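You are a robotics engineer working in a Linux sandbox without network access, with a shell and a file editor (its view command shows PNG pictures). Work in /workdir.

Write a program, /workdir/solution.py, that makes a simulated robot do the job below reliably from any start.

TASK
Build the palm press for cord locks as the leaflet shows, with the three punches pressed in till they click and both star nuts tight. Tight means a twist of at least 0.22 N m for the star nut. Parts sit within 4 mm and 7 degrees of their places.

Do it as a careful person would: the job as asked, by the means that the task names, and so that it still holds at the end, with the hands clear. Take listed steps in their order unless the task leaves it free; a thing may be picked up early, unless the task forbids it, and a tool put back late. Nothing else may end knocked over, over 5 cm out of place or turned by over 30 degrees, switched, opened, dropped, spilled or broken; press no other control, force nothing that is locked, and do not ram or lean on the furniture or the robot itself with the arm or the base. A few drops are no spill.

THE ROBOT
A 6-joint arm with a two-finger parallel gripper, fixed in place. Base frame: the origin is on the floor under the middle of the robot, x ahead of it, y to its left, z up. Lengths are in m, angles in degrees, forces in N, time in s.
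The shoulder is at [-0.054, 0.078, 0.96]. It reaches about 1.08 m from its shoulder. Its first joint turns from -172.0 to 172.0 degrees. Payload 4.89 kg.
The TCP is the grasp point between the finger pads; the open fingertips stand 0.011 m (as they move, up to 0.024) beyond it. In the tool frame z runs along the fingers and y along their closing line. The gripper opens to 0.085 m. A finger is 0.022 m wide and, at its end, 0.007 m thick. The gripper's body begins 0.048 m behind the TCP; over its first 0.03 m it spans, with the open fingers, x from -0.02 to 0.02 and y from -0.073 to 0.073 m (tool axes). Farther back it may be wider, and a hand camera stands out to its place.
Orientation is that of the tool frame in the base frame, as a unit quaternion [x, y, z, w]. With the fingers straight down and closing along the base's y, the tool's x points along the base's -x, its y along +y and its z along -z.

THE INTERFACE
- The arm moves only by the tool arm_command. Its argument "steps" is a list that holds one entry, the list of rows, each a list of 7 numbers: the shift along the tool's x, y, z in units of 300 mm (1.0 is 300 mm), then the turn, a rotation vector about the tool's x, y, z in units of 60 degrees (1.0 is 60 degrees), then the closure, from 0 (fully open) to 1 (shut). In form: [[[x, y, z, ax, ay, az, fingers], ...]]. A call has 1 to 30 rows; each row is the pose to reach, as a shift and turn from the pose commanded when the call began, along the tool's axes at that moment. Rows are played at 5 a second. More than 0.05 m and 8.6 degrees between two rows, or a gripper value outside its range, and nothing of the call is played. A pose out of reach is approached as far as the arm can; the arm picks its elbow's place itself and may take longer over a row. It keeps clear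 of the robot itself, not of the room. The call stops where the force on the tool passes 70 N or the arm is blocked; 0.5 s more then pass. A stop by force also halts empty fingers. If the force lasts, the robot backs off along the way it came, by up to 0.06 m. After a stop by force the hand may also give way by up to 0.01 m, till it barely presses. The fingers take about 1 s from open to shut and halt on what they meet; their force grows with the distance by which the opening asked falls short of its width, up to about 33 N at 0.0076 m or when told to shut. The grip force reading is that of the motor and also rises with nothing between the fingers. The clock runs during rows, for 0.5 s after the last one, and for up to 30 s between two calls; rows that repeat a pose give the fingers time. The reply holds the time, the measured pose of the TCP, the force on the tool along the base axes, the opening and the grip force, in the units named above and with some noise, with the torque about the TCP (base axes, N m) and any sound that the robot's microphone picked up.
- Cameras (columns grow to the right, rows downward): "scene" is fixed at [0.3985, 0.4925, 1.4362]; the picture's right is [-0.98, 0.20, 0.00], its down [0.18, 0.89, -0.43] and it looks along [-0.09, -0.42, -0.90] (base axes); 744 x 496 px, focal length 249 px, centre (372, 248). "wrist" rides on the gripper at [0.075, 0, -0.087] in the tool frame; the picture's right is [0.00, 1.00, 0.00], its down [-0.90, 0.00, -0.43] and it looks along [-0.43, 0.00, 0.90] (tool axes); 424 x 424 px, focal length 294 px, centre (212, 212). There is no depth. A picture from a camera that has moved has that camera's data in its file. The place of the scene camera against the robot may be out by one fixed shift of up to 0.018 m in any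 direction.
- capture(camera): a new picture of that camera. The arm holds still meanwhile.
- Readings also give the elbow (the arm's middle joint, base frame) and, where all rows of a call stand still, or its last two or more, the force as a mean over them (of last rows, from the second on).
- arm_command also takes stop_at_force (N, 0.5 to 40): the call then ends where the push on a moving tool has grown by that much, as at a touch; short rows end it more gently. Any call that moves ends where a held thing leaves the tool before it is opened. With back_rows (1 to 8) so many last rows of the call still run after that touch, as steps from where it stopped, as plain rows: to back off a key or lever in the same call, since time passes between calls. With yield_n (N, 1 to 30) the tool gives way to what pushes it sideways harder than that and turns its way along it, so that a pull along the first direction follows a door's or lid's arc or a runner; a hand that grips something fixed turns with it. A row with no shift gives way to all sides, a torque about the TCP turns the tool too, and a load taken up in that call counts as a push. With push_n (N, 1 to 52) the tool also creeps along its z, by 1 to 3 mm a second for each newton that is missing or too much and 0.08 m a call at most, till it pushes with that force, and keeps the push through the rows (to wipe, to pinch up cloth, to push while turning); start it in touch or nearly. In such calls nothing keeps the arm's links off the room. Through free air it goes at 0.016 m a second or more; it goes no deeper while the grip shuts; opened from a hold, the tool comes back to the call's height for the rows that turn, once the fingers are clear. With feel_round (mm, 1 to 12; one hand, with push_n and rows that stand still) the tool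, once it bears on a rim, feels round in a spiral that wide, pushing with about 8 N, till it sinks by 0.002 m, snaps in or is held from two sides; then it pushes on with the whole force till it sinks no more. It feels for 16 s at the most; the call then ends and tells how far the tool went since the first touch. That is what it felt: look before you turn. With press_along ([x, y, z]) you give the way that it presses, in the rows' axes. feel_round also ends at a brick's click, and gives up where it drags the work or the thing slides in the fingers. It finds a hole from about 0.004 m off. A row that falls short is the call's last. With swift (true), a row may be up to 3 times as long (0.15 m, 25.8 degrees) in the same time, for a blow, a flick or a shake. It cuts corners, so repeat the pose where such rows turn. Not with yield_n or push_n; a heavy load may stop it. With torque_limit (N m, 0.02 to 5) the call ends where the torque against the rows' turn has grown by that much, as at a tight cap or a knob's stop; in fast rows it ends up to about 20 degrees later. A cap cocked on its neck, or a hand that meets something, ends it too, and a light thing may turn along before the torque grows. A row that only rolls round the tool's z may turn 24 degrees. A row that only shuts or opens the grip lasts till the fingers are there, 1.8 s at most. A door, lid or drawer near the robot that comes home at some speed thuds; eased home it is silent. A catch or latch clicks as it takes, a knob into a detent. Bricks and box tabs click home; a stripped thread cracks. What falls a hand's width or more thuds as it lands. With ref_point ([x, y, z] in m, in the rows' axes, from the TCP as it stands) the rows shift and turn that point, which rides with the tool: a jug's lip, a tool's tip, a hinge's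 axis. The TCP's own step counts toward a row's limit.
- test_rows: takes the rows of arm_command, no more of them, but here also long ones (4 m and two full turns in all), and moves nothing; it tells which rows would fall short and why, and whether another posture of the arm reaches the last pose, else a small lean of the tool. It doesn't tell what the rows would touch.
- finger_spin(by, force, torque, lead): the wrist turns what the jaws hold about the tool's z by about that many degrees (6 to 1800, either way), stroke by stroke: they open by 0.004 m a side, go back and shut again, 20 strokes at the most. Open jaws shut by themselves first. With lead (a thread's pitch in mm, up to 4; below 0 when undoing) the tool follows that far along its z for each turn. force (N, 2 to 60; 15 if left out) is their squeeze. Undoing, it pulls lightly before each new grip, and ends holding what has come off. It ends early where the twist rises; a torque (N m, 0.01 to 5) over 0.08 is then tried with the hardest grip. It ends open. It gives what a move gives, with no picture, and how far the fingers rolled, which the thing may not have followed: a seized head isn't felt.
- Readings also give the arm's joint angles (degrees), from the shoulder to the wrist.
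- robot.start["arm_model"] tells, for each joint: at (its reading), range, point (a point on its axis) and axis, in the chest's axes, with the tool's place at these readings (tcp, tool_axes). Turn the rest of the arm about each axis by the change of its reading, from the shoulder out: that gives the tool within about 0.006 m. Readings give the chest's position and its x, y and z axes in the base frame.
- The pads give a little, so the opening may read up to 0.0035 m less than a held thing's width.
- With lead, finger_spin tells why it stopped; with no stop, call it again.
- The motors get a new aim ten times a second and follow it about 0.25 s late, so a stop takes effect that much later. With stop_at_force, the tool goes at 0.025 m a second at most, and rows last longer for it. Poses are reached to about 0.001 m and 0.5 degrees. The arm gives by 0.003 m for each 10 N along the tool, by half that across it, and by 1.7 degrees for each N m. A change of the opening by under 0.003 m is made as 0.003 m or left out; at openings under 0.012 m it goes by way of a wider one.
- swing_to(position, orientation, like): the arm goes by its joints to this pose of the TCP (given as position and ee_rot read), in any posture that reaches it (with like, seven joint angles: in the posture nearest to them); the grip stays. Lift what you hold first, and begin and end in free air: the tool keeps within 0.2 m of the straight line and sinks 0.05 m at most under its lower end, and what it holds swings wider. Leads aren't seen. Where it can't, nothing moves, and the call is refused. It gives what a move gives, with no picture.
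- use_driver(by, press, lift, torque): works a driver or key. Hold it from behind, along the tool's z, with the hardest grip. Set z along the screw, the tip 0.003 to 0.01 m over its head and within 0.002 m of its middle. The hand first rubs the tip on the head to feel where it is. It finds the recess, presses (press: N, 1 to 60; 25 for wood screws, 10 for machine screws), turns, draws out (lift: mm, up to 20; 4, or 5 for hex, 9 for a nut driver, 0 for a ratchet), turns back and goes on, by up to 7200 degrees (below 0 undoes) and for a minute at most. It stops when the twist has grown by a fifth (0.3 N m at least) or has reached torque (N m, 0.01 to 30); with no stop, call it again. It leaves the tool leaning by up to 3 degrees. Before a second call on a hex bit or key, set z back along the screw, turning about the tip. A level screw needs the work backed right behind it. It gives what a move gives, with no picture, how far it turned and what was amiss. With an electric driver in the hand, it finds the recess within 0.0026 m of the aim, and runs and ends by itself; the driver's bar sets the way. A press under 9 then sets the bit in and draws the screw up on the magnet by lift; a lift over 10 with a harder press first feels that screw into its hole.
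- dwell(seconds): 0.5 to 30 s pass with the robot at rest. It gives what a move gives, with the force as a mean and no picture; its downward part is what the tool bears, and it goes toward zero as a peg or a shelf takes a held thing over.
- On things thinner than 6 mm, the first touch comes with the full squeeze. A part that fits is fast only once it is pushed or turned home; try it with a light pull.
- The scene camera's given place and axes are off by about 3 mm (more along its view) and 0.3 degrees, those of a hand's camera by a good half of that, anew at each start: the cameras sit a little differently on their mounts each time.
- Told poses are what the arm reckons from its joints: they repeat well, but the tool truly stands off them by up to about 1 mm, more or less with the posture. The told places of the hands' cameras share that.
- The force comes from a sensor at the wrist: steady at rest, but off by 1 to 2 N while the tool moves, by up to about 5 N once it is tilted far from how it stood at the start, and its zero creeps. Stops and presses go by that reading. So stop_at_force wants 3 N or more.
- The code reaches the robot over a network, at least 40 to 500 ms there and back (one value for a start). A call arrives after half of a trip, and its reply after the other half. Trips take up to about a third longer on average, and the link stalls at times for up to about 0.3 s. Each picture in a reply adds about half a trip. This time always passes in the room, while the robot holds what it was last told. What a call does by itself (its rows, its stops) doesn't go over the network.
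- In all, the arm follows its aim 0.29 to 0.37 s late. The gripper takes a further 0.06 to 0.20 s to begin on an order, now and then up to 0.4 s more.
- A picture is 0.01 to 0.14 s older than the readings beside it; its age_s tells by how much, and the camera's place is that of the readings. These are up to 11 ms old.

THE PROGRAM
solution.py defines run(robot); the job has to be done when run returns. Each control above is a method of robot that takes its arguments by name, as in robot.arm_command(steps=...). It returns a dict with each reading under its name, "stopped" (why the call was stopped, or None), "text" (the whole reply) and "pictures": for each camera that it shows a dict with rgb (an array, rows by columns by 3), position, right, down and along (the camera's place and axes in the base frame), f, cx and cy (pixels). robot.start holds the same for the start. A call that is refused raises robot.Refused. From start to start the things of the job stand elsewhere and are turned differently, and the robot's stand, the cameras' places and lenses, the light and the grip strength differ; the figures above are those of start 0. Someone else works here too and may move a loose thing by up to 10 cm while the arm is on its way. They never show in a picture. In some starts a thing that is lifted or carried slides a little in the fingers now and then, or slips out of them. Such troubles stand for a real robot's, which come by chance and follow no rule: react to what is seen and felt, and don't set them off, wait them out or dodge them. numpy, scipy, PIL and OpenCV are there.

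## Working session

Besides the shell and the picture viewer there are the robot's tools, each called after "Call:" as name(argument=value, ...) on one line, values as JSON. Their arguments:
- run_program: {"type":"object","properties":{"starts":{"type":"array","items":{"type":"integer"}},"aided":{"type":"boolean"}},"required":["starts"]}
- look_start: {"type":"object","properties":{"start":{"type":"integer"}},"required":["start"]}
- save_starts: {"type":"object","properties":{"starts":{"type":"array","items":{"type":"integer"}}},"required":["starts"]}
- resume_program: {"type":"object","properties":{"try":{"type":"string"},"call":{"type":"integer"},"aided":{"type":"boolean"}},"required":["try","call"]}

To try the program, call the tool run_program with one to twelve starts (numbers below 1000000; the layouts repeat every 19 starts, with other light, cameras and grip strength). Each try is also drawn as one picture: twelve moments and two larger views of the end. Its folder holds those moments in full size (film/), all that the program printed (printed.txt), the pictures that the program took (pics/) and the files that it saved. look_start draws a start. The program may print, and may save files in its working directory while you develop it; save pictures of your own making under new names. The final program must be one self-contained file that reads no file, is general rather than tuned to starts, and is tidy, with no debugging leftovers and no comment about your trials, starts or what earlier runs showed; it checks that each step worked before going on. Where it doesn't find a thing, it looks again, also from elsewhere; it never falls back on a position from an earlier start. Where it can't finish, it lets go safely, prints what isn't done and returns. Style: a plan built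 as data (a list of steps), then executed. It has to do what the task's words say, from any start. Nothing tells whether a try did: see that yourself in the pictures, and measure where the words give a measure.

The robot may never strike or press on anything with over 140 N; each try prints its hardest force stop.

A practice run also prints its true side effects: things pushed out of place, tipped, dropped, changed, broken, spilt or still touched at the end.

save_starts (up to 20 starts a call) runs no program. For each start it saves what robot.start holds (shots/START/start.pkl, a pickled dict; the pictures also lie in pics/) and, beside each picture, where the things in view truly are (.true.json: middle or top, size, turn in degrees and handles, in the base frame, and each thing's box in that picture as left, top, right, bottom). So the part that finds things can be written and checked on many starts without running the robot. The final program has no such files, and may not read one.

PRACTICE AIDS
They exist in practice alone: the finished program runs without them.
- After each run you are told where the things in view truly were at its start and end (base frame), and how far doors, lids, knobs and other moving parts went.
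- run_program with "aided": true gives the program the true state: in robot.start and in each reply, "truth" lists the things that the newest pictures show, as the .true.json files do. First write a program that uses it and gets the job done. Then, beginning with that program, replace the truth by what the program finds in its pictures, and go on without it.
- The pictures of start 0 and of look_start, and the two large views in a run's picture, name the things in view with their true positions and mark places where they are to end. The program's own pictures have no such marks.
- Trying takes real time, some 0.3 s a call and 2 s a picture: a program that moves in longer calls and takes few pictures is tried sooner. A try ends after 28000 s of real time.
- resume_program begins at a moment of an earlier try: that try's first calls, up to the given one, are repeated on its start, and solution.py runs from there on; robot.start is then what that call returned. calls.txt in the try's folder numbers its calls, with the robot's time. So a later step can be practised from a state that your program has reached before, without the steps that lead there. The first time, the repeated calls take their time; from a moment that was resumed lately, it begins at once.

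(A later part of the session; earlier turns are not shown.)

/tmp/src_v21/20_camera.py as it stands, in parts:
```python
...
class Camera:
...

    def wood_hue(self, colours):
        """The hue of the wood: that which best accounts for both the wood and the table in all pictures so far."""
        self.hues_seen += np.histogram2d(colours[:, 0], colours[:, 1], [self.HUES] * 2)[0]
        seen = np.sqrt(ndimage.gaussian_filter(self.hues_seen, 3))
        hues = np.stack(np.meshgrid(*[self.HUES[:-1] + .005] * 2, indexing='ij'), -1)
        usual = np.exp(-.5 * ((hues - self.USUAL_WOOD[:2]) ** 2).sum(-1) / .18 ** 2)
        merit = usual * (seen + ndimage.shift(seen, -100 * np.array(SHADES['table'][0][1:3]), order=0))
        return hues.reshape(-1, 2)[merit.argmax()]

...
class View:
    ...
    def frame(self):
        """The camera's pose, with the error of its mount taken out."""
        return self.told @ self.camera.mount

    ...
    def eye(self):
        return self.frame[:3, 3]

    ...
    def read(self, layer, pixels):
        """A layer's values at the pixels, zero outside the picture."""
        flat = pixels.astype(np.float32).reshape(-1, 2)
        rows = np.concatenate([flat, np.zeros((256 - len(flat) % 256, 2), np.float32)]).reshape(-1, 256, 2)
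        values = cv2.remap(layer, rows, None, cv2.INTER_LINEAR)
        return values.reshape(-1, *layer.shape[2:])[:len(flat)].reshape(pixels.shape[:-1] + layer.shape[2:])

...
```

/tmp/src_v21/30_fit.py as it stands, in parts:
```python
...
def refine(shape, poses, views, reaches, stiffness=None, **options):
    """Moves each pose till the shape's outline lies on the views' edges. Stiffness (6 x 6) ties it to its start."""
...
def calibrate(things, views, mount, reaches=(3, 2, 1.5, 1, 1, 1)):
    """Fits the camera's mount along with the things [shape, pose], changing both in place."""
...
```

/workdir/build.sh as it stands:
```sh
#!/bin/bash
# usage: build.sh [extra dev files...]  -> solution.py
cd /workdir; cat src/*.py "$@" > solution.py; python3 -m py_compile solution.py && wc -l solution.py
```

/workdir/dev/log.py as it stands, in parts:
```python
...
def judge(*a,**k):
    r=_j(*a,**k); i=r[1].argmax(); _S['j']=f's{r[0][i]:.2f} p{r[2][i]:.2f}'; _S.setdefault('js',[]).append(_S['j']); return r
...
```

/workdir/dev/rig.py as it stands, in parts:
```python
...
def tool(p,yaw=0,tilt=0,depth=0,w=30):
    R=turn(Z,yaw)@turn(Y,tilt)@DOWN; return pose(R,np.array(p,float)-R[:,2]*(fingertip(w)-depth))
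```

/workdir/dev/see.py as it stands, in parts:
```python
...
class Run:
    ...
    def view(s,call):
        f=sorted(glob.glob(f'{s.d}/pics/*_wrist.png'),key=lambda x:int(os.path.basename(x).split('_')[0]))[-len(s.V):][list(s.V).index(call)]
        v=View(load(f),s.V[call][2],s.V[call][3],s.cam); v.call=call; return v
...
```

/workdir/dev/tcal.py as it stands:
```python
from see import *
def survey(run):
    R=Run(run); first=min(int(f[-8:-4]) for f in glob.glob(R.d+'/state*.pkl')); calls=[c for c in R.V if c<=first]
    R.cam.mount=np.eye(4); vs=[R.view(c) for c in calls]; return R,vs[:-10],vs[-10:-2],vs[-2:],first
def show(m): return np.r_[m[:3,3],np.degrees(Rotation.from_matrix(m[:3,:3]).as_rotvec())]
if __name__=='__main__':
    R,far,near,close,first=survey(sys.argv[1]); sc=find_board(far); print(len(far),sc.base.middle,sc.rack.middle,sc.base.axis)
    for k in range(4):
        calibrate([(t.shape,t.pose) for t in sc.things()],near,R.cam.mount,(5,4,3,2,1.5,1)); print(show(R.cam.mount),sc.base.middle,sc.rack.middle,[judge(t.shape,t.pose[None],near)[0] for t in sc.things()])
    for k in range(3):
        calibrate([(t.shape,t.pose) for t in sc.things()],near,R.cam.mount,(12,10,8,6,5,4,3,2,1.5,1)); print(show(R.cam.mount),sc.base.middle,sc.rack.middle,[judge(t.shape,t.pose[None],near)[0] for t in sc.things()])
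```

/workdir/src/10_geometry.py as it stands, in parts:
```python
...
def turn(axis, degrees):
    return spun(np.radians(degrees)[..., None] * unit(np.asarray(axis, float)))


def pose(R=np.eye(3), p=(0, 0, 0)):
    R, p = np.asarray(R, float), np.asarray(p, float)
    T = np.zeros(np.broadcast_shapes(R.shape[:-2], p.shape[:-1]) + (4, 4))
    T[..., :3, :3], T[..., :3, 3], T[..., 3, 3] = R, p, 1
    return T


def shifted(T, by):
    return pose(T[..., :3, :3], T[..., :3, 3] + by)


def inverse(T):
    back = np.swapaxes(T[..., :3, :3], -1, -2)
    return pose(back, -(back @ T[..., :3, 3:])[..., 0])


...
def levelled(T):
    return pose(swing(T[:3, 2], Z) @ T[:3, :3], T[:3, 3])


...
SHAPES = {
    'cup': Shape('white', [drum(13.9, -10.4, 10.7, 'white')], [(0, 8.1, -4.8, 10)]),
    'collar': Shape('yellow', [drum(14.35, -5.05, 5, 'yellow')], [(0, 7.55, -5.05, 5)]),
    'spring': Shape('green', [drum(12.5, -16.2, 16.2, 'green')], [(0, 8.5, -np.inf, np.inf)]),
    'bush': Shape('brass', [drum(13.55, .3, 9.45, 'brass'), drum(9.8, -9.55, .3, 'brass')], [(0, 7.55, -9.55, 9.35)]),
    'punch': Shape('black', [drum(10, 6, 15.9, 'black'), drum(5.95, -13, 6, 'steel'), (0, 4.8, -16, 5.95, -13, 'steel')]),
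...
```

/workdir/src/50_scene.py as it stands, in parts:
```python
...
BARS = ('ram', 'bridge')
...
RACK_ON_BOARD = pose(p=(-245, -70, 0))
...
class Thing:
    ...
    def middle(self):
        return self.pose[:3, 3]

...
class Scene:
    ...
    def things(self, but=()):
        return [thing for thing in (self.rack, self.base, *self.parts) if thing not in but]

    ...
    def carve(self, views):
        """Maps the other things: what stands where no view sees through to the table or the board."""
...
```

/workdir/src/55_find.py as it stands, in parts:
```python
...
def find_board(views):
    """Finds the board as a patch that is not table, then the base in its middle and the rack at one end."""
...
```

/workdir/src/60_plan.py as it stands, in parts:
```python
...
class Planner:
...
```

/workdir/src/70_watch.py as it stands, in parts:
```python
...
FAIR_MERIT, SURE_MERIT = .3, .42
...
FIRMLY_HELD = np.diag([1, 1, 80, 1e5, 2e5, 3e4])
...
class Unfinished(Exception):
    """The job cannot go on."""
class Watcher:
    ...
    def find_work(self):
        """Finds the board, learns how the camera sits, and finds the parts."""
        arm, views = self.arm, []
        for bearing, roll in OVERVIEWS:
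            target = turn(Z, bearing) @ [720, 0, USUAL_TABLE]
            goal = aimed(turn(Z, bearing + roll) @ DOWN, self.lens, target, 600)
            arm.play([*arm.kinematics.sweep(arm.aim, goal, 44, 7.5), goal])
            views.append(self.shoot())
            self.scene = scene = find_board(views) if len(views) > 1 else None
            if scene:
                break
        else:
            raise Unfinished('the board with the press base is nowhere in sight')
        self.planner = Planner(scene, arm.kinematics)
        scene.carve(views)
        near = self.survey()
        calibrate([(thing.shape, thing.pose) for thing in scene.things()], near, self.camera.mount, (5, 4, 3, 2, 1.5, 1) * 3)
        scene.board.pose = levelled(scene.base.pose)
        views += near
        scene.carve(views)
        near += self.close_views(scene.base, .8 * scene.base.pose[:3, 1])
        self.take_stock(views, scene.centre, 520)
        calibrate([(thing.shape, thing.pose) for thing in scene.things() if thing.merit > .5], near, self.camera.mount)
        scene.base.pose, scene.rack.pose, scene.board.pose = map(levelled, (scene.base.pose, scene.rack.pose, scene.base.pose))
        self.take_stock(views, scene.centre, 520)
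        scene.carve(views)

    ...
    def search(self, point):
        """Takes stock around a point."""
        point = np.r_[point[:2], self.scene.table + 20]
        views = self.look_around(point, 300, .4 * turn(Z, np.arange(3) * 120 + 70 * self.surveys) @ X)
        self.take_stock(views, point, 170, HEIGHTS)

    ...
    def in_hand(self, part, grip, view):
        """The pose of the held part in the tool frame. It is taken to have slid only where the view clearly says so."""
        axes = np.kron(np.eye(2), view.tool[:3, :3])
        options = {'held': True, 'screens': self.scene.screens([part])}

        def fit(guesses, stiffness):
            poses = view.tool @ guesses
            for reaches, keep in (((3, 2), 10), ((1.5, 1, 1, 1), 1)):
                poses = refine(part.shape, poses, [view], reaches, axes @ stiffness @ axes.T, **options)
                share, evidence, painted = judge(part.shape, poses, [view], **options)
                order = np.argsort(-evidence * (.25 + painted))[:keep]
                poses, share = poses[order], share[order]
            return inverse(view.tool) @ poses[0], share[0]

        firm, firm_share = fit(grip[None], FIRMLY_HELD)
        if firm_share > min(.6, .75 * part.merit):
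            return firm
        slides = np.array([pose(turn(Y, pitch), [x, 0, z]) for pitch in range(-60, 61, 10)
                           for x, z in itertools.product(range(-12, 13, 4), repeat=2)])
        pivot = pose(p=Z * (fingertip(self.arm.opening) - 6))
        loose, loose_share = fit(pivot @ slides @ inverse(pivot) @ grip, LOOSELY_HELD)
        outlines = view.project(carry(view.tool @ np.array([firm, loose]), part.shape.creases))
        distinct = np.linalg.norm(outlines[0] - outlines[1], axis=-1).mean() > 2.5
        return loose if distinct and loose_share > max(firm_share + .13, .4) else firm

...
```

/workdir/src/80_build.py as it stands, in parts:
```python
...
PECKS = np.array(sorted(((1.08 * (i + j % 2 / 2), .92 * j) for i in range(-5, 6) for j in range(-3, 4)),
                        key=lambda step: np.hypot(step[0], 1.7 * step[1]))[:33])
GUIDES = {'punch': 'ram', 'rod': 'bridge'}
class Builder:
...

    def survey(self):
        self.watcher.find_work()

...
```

View /workdir/view/a.png

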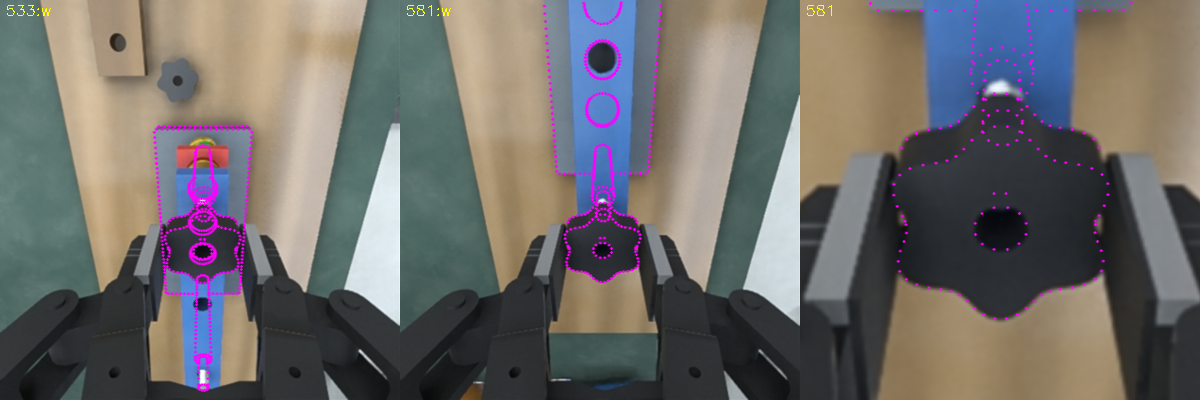

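```bash
cd /workdir/dev && export OMP_NUM_THREADS=1 OPENBLAS_NUM_THREADS=1 && cat > toff.py <<'EOF'
from see import *
import re
for d in sorted(sum((glob.glob(f'/workdir/runs/{p}_start*') for p in sys.argv[1:]),[])):
    txt=open(d+'/log.txt').read()
    e=np.array([[float(x) for x in m.split()] for m in re.findall(r'in hand \[(.*?)\]',txt)])
    if len(e)<3: continue
    calls=[int(c) for c in re.findall(r'lower True.*calls (\d+)',txt)]
    m=re.search(r'base (\[.*?\]) mount (\[.*?\]) (\[.*?\])',txt)
    print(os.path.basename(d),'median',np.median(e,0),'mad',np.median(abs(e-np.median(e,0)),0),'calls',np.mean(calls).round(1),m[1],m[2],m[3])
EOF
python3 toff.py 020 021 023
```

```text
020_start76 median [-0.45 -0.8   0.  ] mad [0.45 0.1  0.  ] calls 4.4 [680.5 298.8 749.5] [-2.2  1.2 -2.1] [-0.06, -0.23, 0.05]
020_start78 median [ 0.1 -0.2  0. ] mad [0.4 0.1 0. ] calls 2.5 [628.9 299.6 749.2] [ 1.   1.1 -1.2] [0.1, 0.18, 0.11]
020_start79 median [ 0.35 -0.1   0.05] mad [0.45 0.05 0.05] calls 3.2 [729.8 200.1 749. ] [-0.2  0.4 -1. ] [-0.19, -0.05, 0.06]
020_start84 median [-0.45  0.1   0.  ] mad [0.3 0.  0. ] calls 3.2 [680.4 300.1 748.5] [-1.9 -1.5  0.2] [-0.1, 0.13, -0.07]
020_start87 median [0.3 0.1 0. ] mad [0.3 0.  0. ] calls 1.8 [579.7 300.7 749.2] [0.6 0.  1.2] [0.12, -0.16, 0.11]
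020_start88 median [-0.2  0.4  0. ] mad [0.4 0.  0. ] calls 6.1 [680.5 250.4 749.2] [-0.1  1.   4.3] [0.15, -0.11, -0.16]
020_start89 median [ 0.3 -0.7  0. ] mad [0.3 0.1 0. ] calls 1.9 [730.1 299.2 749.2] [-2.3 -0.2  3.1] [0.17, 0.11, -0.27]
020_start90 median [0.2 0.  0. ] mad [0.3 0.1 0. ] calls 1.6 [730.4 299.9 749.2] [ 0.1  1.2 -3.9] [-0.04, -0.13, 0.07]
020_start91 median [-0.8  0.2  0. ] mad [0.7 0.1 0. ] calls 2.6 [580.9 250.5 749.1] [1.  0.8 0.3] [0.18, -0.18, -0.02]
020_start92 median [ 0.1 -0.4  0. ] mad [0.4 0.  0. ] calls 2.4 [729.3 200.  748.5] [ 0.9 -0.3 -1.8] [-0.06, 0.1, 0.01]
020_start93 median [ 0.2 -0.3  0. ] mad [0.25 0.1  0.  ] calls 2.1 [629.3 300.4 748.9] [-1.9 -0.6  2.1] [0.05, -0.01, -0.04]
020_start94 median [ 0.1 -0.5  0. ] mad [0.3  0.15 0.  ] calls 2.6 [729.8 249.3 749. ] [ 0.   0.1 -1.1] [0.12, 0.02, -0.08]
021_start100 median [0.4 0.4 0. ] mad [0.2 0.  0. ] calls 2.4 [679.5 250.1 750.2] [-0.3  0.2 -1.4] [-0.14, 0.17, -0.25]
021_start101 median [0.3 0.4 0. ] mad [0.4 0.1 0. ] calls 3.8 [679.7 300.2 748.7] [ 1.8  0.9 -0.3] [-0.09, -0.04, 0.03]
021_start102 median [-0.2 -0.8  0. ] mad [0.4 0.1 0. ] calls 3.3 [730.2 199.  749.6] [0.4 0.3 1. ] [0.05, 0.05, 0.06]
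021_start104 median [ 0.05 -0.6   0.  ] mad [0.4 0.1 0. ] calls 3.3 [630.7 249.7 748.8] [-0.3 -1.5  0.9] [0.15, -0.16, 0.09]
021_start107 median [-0.1  0.3  0. ] mad [0.3 0.  0. ] calls 2.2 [678.5 250.7 748.7] [ 0.4 -1.  -1.9] [0.04, 0.0, 0.21]
021_start109 median [-0.3  0.   0. ] mad [0.5 0.  0. ] calls 1.5 [729.9 300.1 749.3] [-0.6  0.6  0.6] [-0.02, 0.07, 0.04]
021_start110 median [ 0.9 -0.5  0. ] mad [0.2 0.  0. ] calls 1.2 [578.9 250.  749.1] [-0.9 -0.1 -0.1] [0.07, 0.13, 0.06]
021_start95 median [-0.5  0.   0. ] mad [0.3 0.1 0. ] calls 2.6 [680.7 300.1 749.2] [-0.1  0.2 -2. ] [-0.02, -0.05, 0.0]
021_start97 median [-0.2  0.1  0. ] mad [0.55 0.05 0.  ] calls 2.2 [630.8 299.8 749.2] [ 0.5 -0.4  3.3] [-0.16, -0.2, 0.01]
021_start98 median [-0.05 -0.1   0.  ] mad [0.3  0.05 0.  ] calls 5.0 [730.6 199.7 749.1] [ 1.7 -0.1  2.5] [0.0, 0.13, -0.01]
021_start99 median [-0.5 -0.6  0. ] mad [0.6 0.1 0. ] calls 3.2 [630.  250.  749.2] [ 0.8 -0.   1.5] [0.21, 0.17, 0.06]
023_start111 median [0.05 0.9  0.  ] mad [0.45 0.   0.  ] calls 10.2 [729.7 201.9 749.4] [-0.8  0.6  0.2] [-0.14, -0.15, -0.01]
023_start112 median [ 0.4 -0.1  0. ] mad [0.4 0.1 0. ] calls 3.0 [629.  299.9 748.7] [ 0.8 -0.4  1.4] [-0.11, -0.0, -0.17]
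023_start113 median [0.4 0.2 0. ] mad [0.3 0.1 0. ] calls 2.1 [728.5 250.7 749.1] [0.1 2.4 6.9] [0.11, 0.29, -0.05]
023_start114 median [-0.3  0.1  0. ] mad [0.3 0.1 0. ] calls 4.2 [680.7 300.5 749.5] [-0.5 -1.1 -0.9] [0.06, 0.07, 0.08]
023_start115 median [ 0.15 -0.7   0.  ] mad [0.4 0.  0. ] calls 3.6 [779.4 299.2 749.5] [-0.6  1.1  2.6] [0.12, 0.11, -0.05]
023_start116 median [0.2 0.2 0. ] mad [0.3 0.1 0. ] calls 1.6 [628.8 300.7 748.8] [-0.3  0.2 -1.6] [-0.03, 0.07, 0.14]
023_start117 median [-0.45 -0.3   0.  ] mad [0.5 0.1 0. ] calls 3.1 [730.4 200.2 749.2] [-0.5  0.1  0.1] [0.16, -0.14, -0.03]
023_start118 median [0.5 0.1 0.1] mad [0.25 0.05 0.1 ] calls 3.1 [629.7 250.2 749. ] [-2.1 -0.7 -0.7] [0.07, -0.07, -0.02]
023_start119 median [-0.25  0.9   0.  ] mad [0.45 0.65 0.  ] calls 42.0 [677.  252.  752.1] [-0.1 -0.5  2. ] [0.22, -0.06, -0.52]
023_start120 median [0.1 0.4 0. ] mad [0.55 0.1  0.  ] calls 9.2 [681.8 300.6 749.5] [-1.5 -0.2 -1.7] [0.09, -0.13, -0.07]
023_start121 median [-0.4  0.3  0. ] mad [0.4 0.1 0. ] calls 4.2 [731.3 200.4 750.7] [ 0.1  1.3 -1.9] [0.07, 0.02, 0.04]
023_start122 median [0. 0. 0.] mad [0.6 0.1 0. ] calls 3.7 [681.2 299.5 748.5] [-0.4  0.6 -2.4] [0.05, -0.08, 0.13]
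```

```bash
cd /workdir/dev && export OMP_NUM_THREADS=1 OPENBLAS_NUM_THREADS=1 && cat > tcal3.py <<'EOF'
from tcal import *
import copy
for d in sorted(sum((glob.glob(f'/workdir/runs/{p}_start*') for p in sys.argv[1:]),[])):
    run=os.path.basename(d)
    R,far,near,close,first=survey(run); sc0=find_board(far); row=[]
    for dz in (-25,-15,0,15,25):
        sc=copy.deepcopy(sc0); R.cam.mount[:]=np.eye(4)
        for t in sc.things():
            ray=t.middle-far[0].eye; t.pose=shifted(t.pose,ray/ray[2]*(749+dz-t.middle[2]))
        for re_ in ((20,16,12,10,8,6,5,4,3,2,1.5,1),(8,6,5,4,3,2,1.5,1)):
            calibrate([(t_.shape,t_.pose) for t_ in sc.things()],near,R.cam.mount,re_)
        row.append('%.2f/%.2f'%tuple(judge(t_.shape,t_.pose[None],near)[0][0] for t_ in sc.things()))
    print(run,*row,flush=True)
EOF
(python3 tcal3.py 023 021 > /tmp/a.txt 2>&1 &) ; python3 tcal3.py 020 019 > /tmp/b.txt 2>&1; sleep 20; cat /tmp/a.txt /tmp/b.txt
```

```text
021_start100 0.69/0.80 0.69/0.80 0.69/0.80 0.69/0.80 0.24/0.82
021_start101 0.25/0.79 0.81/0.79 0.81/0.79 0.81/0.79 0.25/0.79
021_start102 0.24/0.78 0.70/0.78 0.71/0.78 0.70/0.78 0.70/0.78
021_start104 0.76/0.84 0.76/0.84 0.76/0.84 0.76/0.84 0.75/0.84
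021_start105 0.74/0.86 0.74/0.86 0.74/0.86 0.74/0.86 0.74/0.86
021_start107 0.32/0.81 0.82/0.81 0.82/0.81 0.82/0.80 0.82/0.80
021_start109 0.41/0.85 0.78/0.85 0.78/0.85 0.78/0.85 0.78/0.79
021_start110 0.79/0.85 0.79/0.85 0.79/0.86 0.79/0.85 0.79/0.85
021_start95 0.30/0.79 0.82/0.80 0.82/0.79 0.82/0.79 0.35/0.79
021_start97 0.29/0.82 0.76/0.82 0.76/0.82 0.76/0.82 0.76/0.82
021_start98 0.27/0.69 0.71/0.76 0.71/0.76 0.71/0.76 0.38/0.72
021_start99 0.40/0.81 0.75/0.81 0.75/0.81 0.75/0.81 0.75/0.81
023_start111 0.69/0.81 0.69/0.81 0.69/0.81 0.45/0.80 0.24/0.71
023_start112 0.81/0.75 0.81/0.75 0.81/0.75 0.81/0.75 0.81/0.75
023_start113 0.30/0.80 0.71/0.81 0.71/0.81 0.71/0.80 0.71/0.75
023_start114 0.32/0.83 0.74/0.83 0.74/0.84 0.74/0.83 0.54/0.84
023_start115 0.26/0.63 0.30/0.80 0.74/0.83 0.74/0.82 0.46/0.74
023_start116 0.35/0.80 0.71/0.81 0.71/0.81 0.71/0.81 0.34/0.81
023_start117 0.55/0.75 0.55/0.75 0.55/0.75 0.55/0.75 0.56/0.73
023_start118 0.38/0.87 0.83/0.87 0.83/0.87 0.83/0.87 0.83/0.87
023_start119 0.33/0.82 0.78/0.83 0.78/0.82 0.78/0.83 0.78/0.82
023_start120 0.79/0.85 0.79/0.87 0.79/0.87 0.79/0.87 0.57/0.87
023_start121 0.80/0.81 0.80/0.85 0.80/0.85 0.80/0.85 0.80/0.81
023_start122 0.76/0.76 0.75/0.76 0.76/0.76 0.75/0.76 0.60/0.74
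019_start57 0.76/0.84 0.76/0.84 0.76/0.84 0.76/0.84 0.25/0.83
019_start58 0.34/0.69 0.72/0.79 0.72/0.79 0.72/0.75 0.54/0.69
019_start59 0.80/0.81 0.80/0.81 0.80/0.81 0.80/0.81 0.80/0.81
019_start60 0.80/0.88 0.80/0.88 0.80/0.88 0.80/0.87 0.80/0.85
019_start61 0.36/0.76 0.64/0.77 0.64/0.77 0.64/0.77 0.64/0.77
019_start63 0.25/0.83 0.69/0.83 0.70/0.83 0.70/0.83 0.52/0.82
019_start64 0.64/0.80 0.64/0.80 0.64/0.80 0.68/0.80 0.68/0.77
019_start67 0.28/0.81 0.72/0.81 0.72/0.81 0.72/0.81 0.72/0.81
019_start69 0.37/0.76 0.66/0.77 0.66/0.77 0.66/0.76 0.66/0.76
019_start71 0.84/0.83 0.84/0.82 0.84/0.82 0.84/0.82 0.42/0.40
019_start73 0.70/0.80 0.70/0.80 0.70/0.80 0.33/0.79 0.25/0.62
019_start74 0.20/0.79 0.61/0.78 0.61/0.78 0.61/0.78 0.55/0.79
020_start76 0.71/0.83 0.71/0.83 0.71/0.83 0.70/0.83 0.24/0.82
020_start78 0.30/0.79 0.66/0.80 0.66/0.80 0.66/0.80 0.65/0.80
020_start79 0.74/0.82 0.74/0.82 0.74/0.82 0.74/0.81 0.74/0.65
020_start84 0.27/0.82 0.74/0.83 0.74/0.82 0.74/0.82 0.41/0.81
020_start87 0.75/0.83 0.75/0.83 0.75/0.83 0.75/0.83 0.75/0.83
020_start88 0.34/0.85 0.73/0.85 0.73/0.85 0.73/0.85 0.73/0.85
020_start89 0.25/0.76 0.67/0.77 0.67/0.77 0.67/0.77 0.67/0.75
020_start90 0.62/0.72 0.62/0.72 0.62/0.72 0.62/0.71 0.28/0.63
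020_start91 0.75/0.85 0.74/0.84 0.75/0.85 0.74/0.84 0.74/0.84
020_start92 0.79/0.87 0.79/0.87 0.79/0.88 0.41/0.88 0.32/0.73
020_start93 0.73/0.73 0.73/0.73 0.73/0.72 0.73/0.73 0.73/0.73
020_start94 0.34/0.76 0.61/0.76 0.61/0.76 0.60/0.75 0.42/0.65
```

```bash
cd /workdir/dev && export OMP_NUM_THREADS=1 OPENBLAS_NUM_THREADS=1 && python3 - <<'EOF'
s=open('tcal3.py').read()
s=s.replace("for re_ in ((20,16,12,10,8,6,5,4,3,2,1.5,1),(8,6,5,4,3,2,1.5,1)):\n","for re_ in ((20,16,12,10,8,6,5,4,3,2),(10,8,6,5,4,3,2),(5,4,3,2,1.5,1,1)):\n            sc.rack.pose=levelled(sc.base.pose)@RACK_ON_BOARD\n")
open('tcal3.py','w').write(s)
EOF
(python3 tcal3.py 023 021 > /tmp/a.txt 2>&1 &) ; python3 tcal3.py 020 019 > /tmp/b.txt 2>&1; sleep 20; cat /tmp/a.txt /tmp/b.txt | cut -c5- | paste - - 
```

```text
start100 0.69/0.80 0.69/0.80 0.69/0.80 0.69/0.81 0.69/0.81	start101 0.81/0.79 0.81/0.79 0.81/0.79 0.81/0.79 0.81/0.79
start102 0.70/0.78 0.70/0.78 0.71/0.78 0.71/0.78 0.71/0.78	start104 0.76/0.84 0.76/0.84 0.76/0.84 0.76/0.84 0.76/0.84
start105 0.74/0.86 0.74/0.86 0.74/0.86 0.74/0.86 0.74/0.86	start107 0.82/0.81 0.82/0.80 0.82/0.80 0.82/0.80 0.82/0.80
start109 0.78/0.85 0.78/0.85 0.78/0.85 0.78/0.85 0.78/0.82	start110 0.79/0.85 0.79/0.85 0.79/0.85 0.79/0.86 0.79/0.85
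start95 0.82/0.80 0.82/0.80 0.82/0.80 0.82/0.80 0.82/0.79	start97 0.76/0.82 0.76/0.82 0.76/0.82 0.76/0.82 0.76/0.82
start98 0.71/0.71 0.71/0.76 0.71/0.76 0.71/0.76 0.71/0.75	start99 0.75/0.81 0.75/0.81 0.75/0.81 0.75/0.81 0.75/0.81
start111 0.69/0.81 0.70/0.81 0.69/0.81 0.69/0.80 0.70/0.75	start112 0.81/0.75 0.81/0.75 0.81/0.75 0.81/0.75 0.81/0.75
start113 0.71/0.79 0.71/0.81 0.71/0.81 0.71/0.80 0.71/0.76	start114 0.74/0.83 0.74/0.83 0.74/0.83 0.74/0.83 0.74/0.83
start115 0.74/0.68 0.74/0.82 0.74/0.83 0.74/0.83 0.74/0.76	start116 0.71/0.81 0.72/0.81 0.72/0.81 0.72/0.81 0.72/0.81
start117 0.58/0.75 0.58/0.75 0.59/0.75 0.59/0.76 0.58/0.75	start118 0.83/0.87 0.83/0.87 0.83/0.87 0.83/0.87 0.83/0.87
start119 0.78/0.83 0.78/0.83 0.78/0.83 0.78/0.83 0.78/0.82	start120 0.79/0.87 0.79/0.87 0.79/0.87 0.79/0.87 0.79/0.87
start121 0.80/0.85 0.80/0.85 0.80/0.85 0.80/0.85 0.80/0.84	start122 0.75/0.76 0.75/0.76 0.75/0.76 0.75/0.76 0.76/0.76
start57 0.76/0.83 0.76/0.84 0.76/0.84 0.76/0.83 0.76/0.83	start58 0.72/0.71 0.72/0.79 0.72/0.79 0.72/0.77 0.72/0.72
start59 0.80/0.81 0.80/0.81 0.80/0.81 0.80/0.81 0.80/0.81	start60 0.80/0.88 0.80/0.88 0.80/0.88 0.80/0.88 0.80/0.87
start61 0.64/0.77 0.64/0.77 0.64/0.77 0.64/0.77 0.64/0.77	start63 0.70/0.83 0.70/0.83 0.70/0.83 0.70/0.83 0.70/0.82
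start64 0.68/0.80 0.69/0.81 0.68/0.80 0.68/0.81 0.68/0.80	start67 0.72/0.81 0.72/0.81 0.72/0.81 0.72/0.81 0.72/0.81
start69 0.66/0.77 0.66/0.77 0.66/0.77 0.66/0.77 0.66/0.76	start71 0.84/0.83 0.84/0.82 0.84/0.83 0.84/0.83 0.84/0.73
start73 0.70/0.80 0.70/0.80 0.70/0.80 0.70/0.79 0.70/0.67	start74 0.60/0.78 0.60/0.78 0.60/0.78 0.60/0.78 0.61/0.78
start76 0.71/0.83 0.71/0.83 0.71/0.83 0.70/0.83 0.70/0.83	start78 0.66/0.80 0.66/0.80 0.66/0.80 0.66/0.80 0.66/0.80
start79 0.74/0.82 0.74/0.82 0.74/0.82 0.74/0.82 0.74/0.73	start84 0.74/0.83 0.74/0.82 0.74/0.82 0.74/0.82 0.74/0.82
start87 0.75/0.83 0.75/0.83 0.75/0.83 0.75/0.83 0.75/0.83	start88 0.73/0.85 0.73/0.85 0.73/0.85 0.73/0.85 0.73/0.85
start89 0.67/0.77 0.67/0.76 0.67/0.76 0.67/0.77 0.66/0.77	start90 0.62/0.72 0.62/0.72 0.62/0.72 0.62/0.72 0.62/0.67
start91 0.75/0.85 0.75/0.85 0.75/0.85 0.75/0.85 0.75/0.85	start92 0.79/0.88 0.79/0.88 0.79/0.88 0.79/0.88 0.79/0.80
start93 0.73/0.73 0.74/0.72 0.74/0.73 0.73/0.73 0.73/0.73	start94 0.61/0.76 0.61/0.76 0.61/0.76 0.61/0.76 0.61/0.67
```

```bash
cd /workdir && python3 - <<'EOF'
import re
p='src/70_watch.py'; s=open(p).read()
old=s[s.index("            self.scene = scene = find_board(views) if len(views) > 1 else None\n"):s.index("        views += near\n")]
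new='''            self.scene = scene = find_board(views) if len(views) > 1 else None
            if scene and (near := self.study_board(views)):
                break
        else:
            raise Unfinished('the board with the press base is nowhere in sight')
'''
s=s.replace(old,new)
s=s.replace('''    def survey(self):
''','''    def study_board(self, overviews):
        """Fits the camera's mount, the base and the rack to nearer views. Gives these if they bear out the base."""
        scene, mount = self.scene, self.camera.mount
        self.planner = Planner(scene, self.arm.kinematics)
        scene.carve(overviews)
        near = self.survey()
        for reach in (20, 10, 10, 5):
            scene.rack.pose = levelled(scene.base.pose) @ RACK_ON_BOARD
            calibrate([(thing.shape, thing.pose) for thing in scene.things()], near, mount, np.geomspace(reach, 1, 10))
        if judge(scene.base.shape, scene.base.pose[None], near)[0][0] > SURE_MERIT:
            scene.board.pose = levelled(scene.base.pose)
            return near
        mount[:] = np.eye(4)

    def survey(self):
''')
s=s.replace('''        if firm_share > min(.6, .75 * part.merit):
            return firm
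''','''        if firm_share > min(.6, .75 * part.merit):
            aside = np.clip(-firm[1, 3] / 2, -.4, .4) * (part.kind not in BARS)
            self.camera.trim(aside)
            return shifted(firm, Y * aside)
''')
s=s.replace('''        """The pose of the held part in the tool frame. It is taken to have slid only where the view clearly says so."""
''','''        """The pose of the held part in the tool frame. It is taken to have slid only where the view clearly says so.

        A firmly held part lies midway between the fingers, which serves to trim the camera's mount.
        """
''')
open(p,'w').write(s)
p='src/20_camera.py'; s=open(p).read()
s=s.replace('''    def wood_hue(self, colours):
''','''    def trim(self, aside, near=120, far=330):
        """Corrects the mount so that near things are seen so much farther to the right, and far things as before."""
        slope = aside / (far - near)
        self.mount[:] = self.mount @ pose(turn(Y, -np.degrees(slope)), X * slope * far)

    def wood_hue(self, colours):
''')
open(p,'w').write(s)
p='src/80_build.py'; s=open(p).read()
s=s.replace("np.hypot(step[0], 1.7 * step[1]))[:33])","np.hypot(step[0], 1.45 * step[1]))[:39])")
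open(p,'w').write(s)
EOF
cd dev; export OMP_NUM_THREADS=1 OPENBLAS_NUM_THREADS=1
python3 - <<'EOF'
s=open('tcal3.py').read()
s=s.replace("for re_ in ((20,16,12,10,8,6,5,4,3,2),(10,8,6,5,4,3,2),(5,4,3,2,1.5,1,1)):","for re_ in [np.geomspace(r,1,10) for r in (20,10,10,5)]:").replace("(-25,-15,0,15,25)","(-25,0,25)")
open('tcal3.py','w').write(s)
EOF
(python3 tcal3.py 023 021 > /tmp/a.txt 2>&1 &) ; python3 tcal3.py 020 019 > /tmp/b.txt 2>&1; sleep 15; cat /tmp/a.txt /tmp/b.txt | cut -c10- | paste - - - 
cat > /tmp/t.py <<'EOF'
import sys; sys.path.insert(0,'/workdir/dev')
from see import *
R=Run('023_start111'); print(abs(PECKS).max(0)*.65)
v=R.view(581); r=[r for r in R.rec if r[0]=='held' and r[3]==[581]][0]
for k in range(3):
    T=refine(SHAPES['nut'],r[2][None],[v],(2,1.5,1,1,1),np.kron(np.eye(2),v.tool[:3,:3])@FIRMLY_HELD@np.kron(np.eye(2),v.tool[:3,:3]).T,held=True)[0]
    print((inverse(v.tool)@T)[:3,3]); R.cam.trim(-.4)
EOF
python3 /tmp/t.py
```

```text
100 0.69/0.80 0.69/0.80 0.69/0.80	101 0.81/0.79 0.81/0.79 0.81/0.79	102 0.70/0.78 0.71/0.78 0.71/0.78
104 0.76/0.84 0.76/0.84 0.76/0.84	105 0.74/0.86 0.74/0.86 0.74/0.86	107 0.82/0.80 0.82/0.80 0.82/0.80
109 0.78/0.85 0.78/0.85 0.78/0.86	110 0.79/0.85 0.79/0.85 0.79/0.85	95 0.82/0.80 0.82/0.80 0.82/0.80
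97 0.76/0.82 0.76/0.82 0.76/0.82	98 0.71/0.76 0.71/0.76 0.71/0.75	99 0.75/0.81 0.75/0.81 0.75/0.81
111 0.69/0.81 0.69/0.81 0.69/0.80	112 0.81/0.75 0.81/0.75 0.81/0.75	113 0.71/0.81 0.71/0.81 0.71/0.80
114 0.74/0.83 0.74/0.83 0.74/0.83	115 0.74/0.76 0.74/0.83 0.74/0.82	116 0.72/0.81 0.72/0.81 0.72/0.81
117 0.59/0.75 0.59/0.75 0.58/0.75	118 0.83/0.87 0.83/0.87 0.83/0.87	119 0.78/0.83 0.78/0.83 0.78/0.83
120 0.79/0.87 0.79/0.87 0.79/0.87	121 0.80/0.85 0.80/0.85 0.80/0.85	122 0.76/0.76 0.75/0.76 0.75/0.76
57 0.76/0.83 0.76/0.84 0.76/0.83	58 0.72/0.79 0.72/0.79 0.72/0.75	59 0.80/0.81 0.80/0.81 0.80/0.81
60 0.80/0.88 0.80/0.88 0.80/0.88	61 0.63/0.77 0.64/0.77 0.64/0.77	63 0.70/0.83 0.70/0.83 0.71/0.83
64 0.68/0.81 0.68/0.81 0.68/0.80	67 0.72/0.81 0.72/0.81 0.72/0.81	69 0.66/0.77 0.66/0.76 0.66/0.77
71 0.84/0.82 0.84/0.82 0.37/0.29	73 0.70/0.80 0.70/0.80 0.70/0.73	74 0.60/0.78 0.60/0.78 0.60/0.78
76 0.70/0.83 0.71/0.83 0.71/0.83	78 0.66/0.80 0.66/0.80 0.66/0.80	79 0.74/0.82 0.74/0.82 0.74/0.81
84 0.74/0.83 0.74/0.83 0.74/0.82	87 0.75/0.83 0.75/0.83 0.75/0.84	88 0.73/0.85 0.73/0.84 0.73/0.84
89 0.67/0.76 0.66/0.76 0.66/0.77	90 0.62/0.72 0.62/0.72 0.62/0.70	91 0.75/0.85 0.75/0.84 0.75/0.84
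92 0.79/0.88 0.79/0.88 0.79/0.88	93 0.74/0.72 0.74/0.72 0.74/0.72	94 0.61/0.76 0.61/0.76 0.61/0.71
[2.46 1.79]
[ 0.37  0.95 21.21]
[ 0.37  0.57 21.21]
[ 0.37  0.19 21.21]
```

```bash
cd /workdir && ./build.sh dev/log.py
```

```text
2064 solution.py
```

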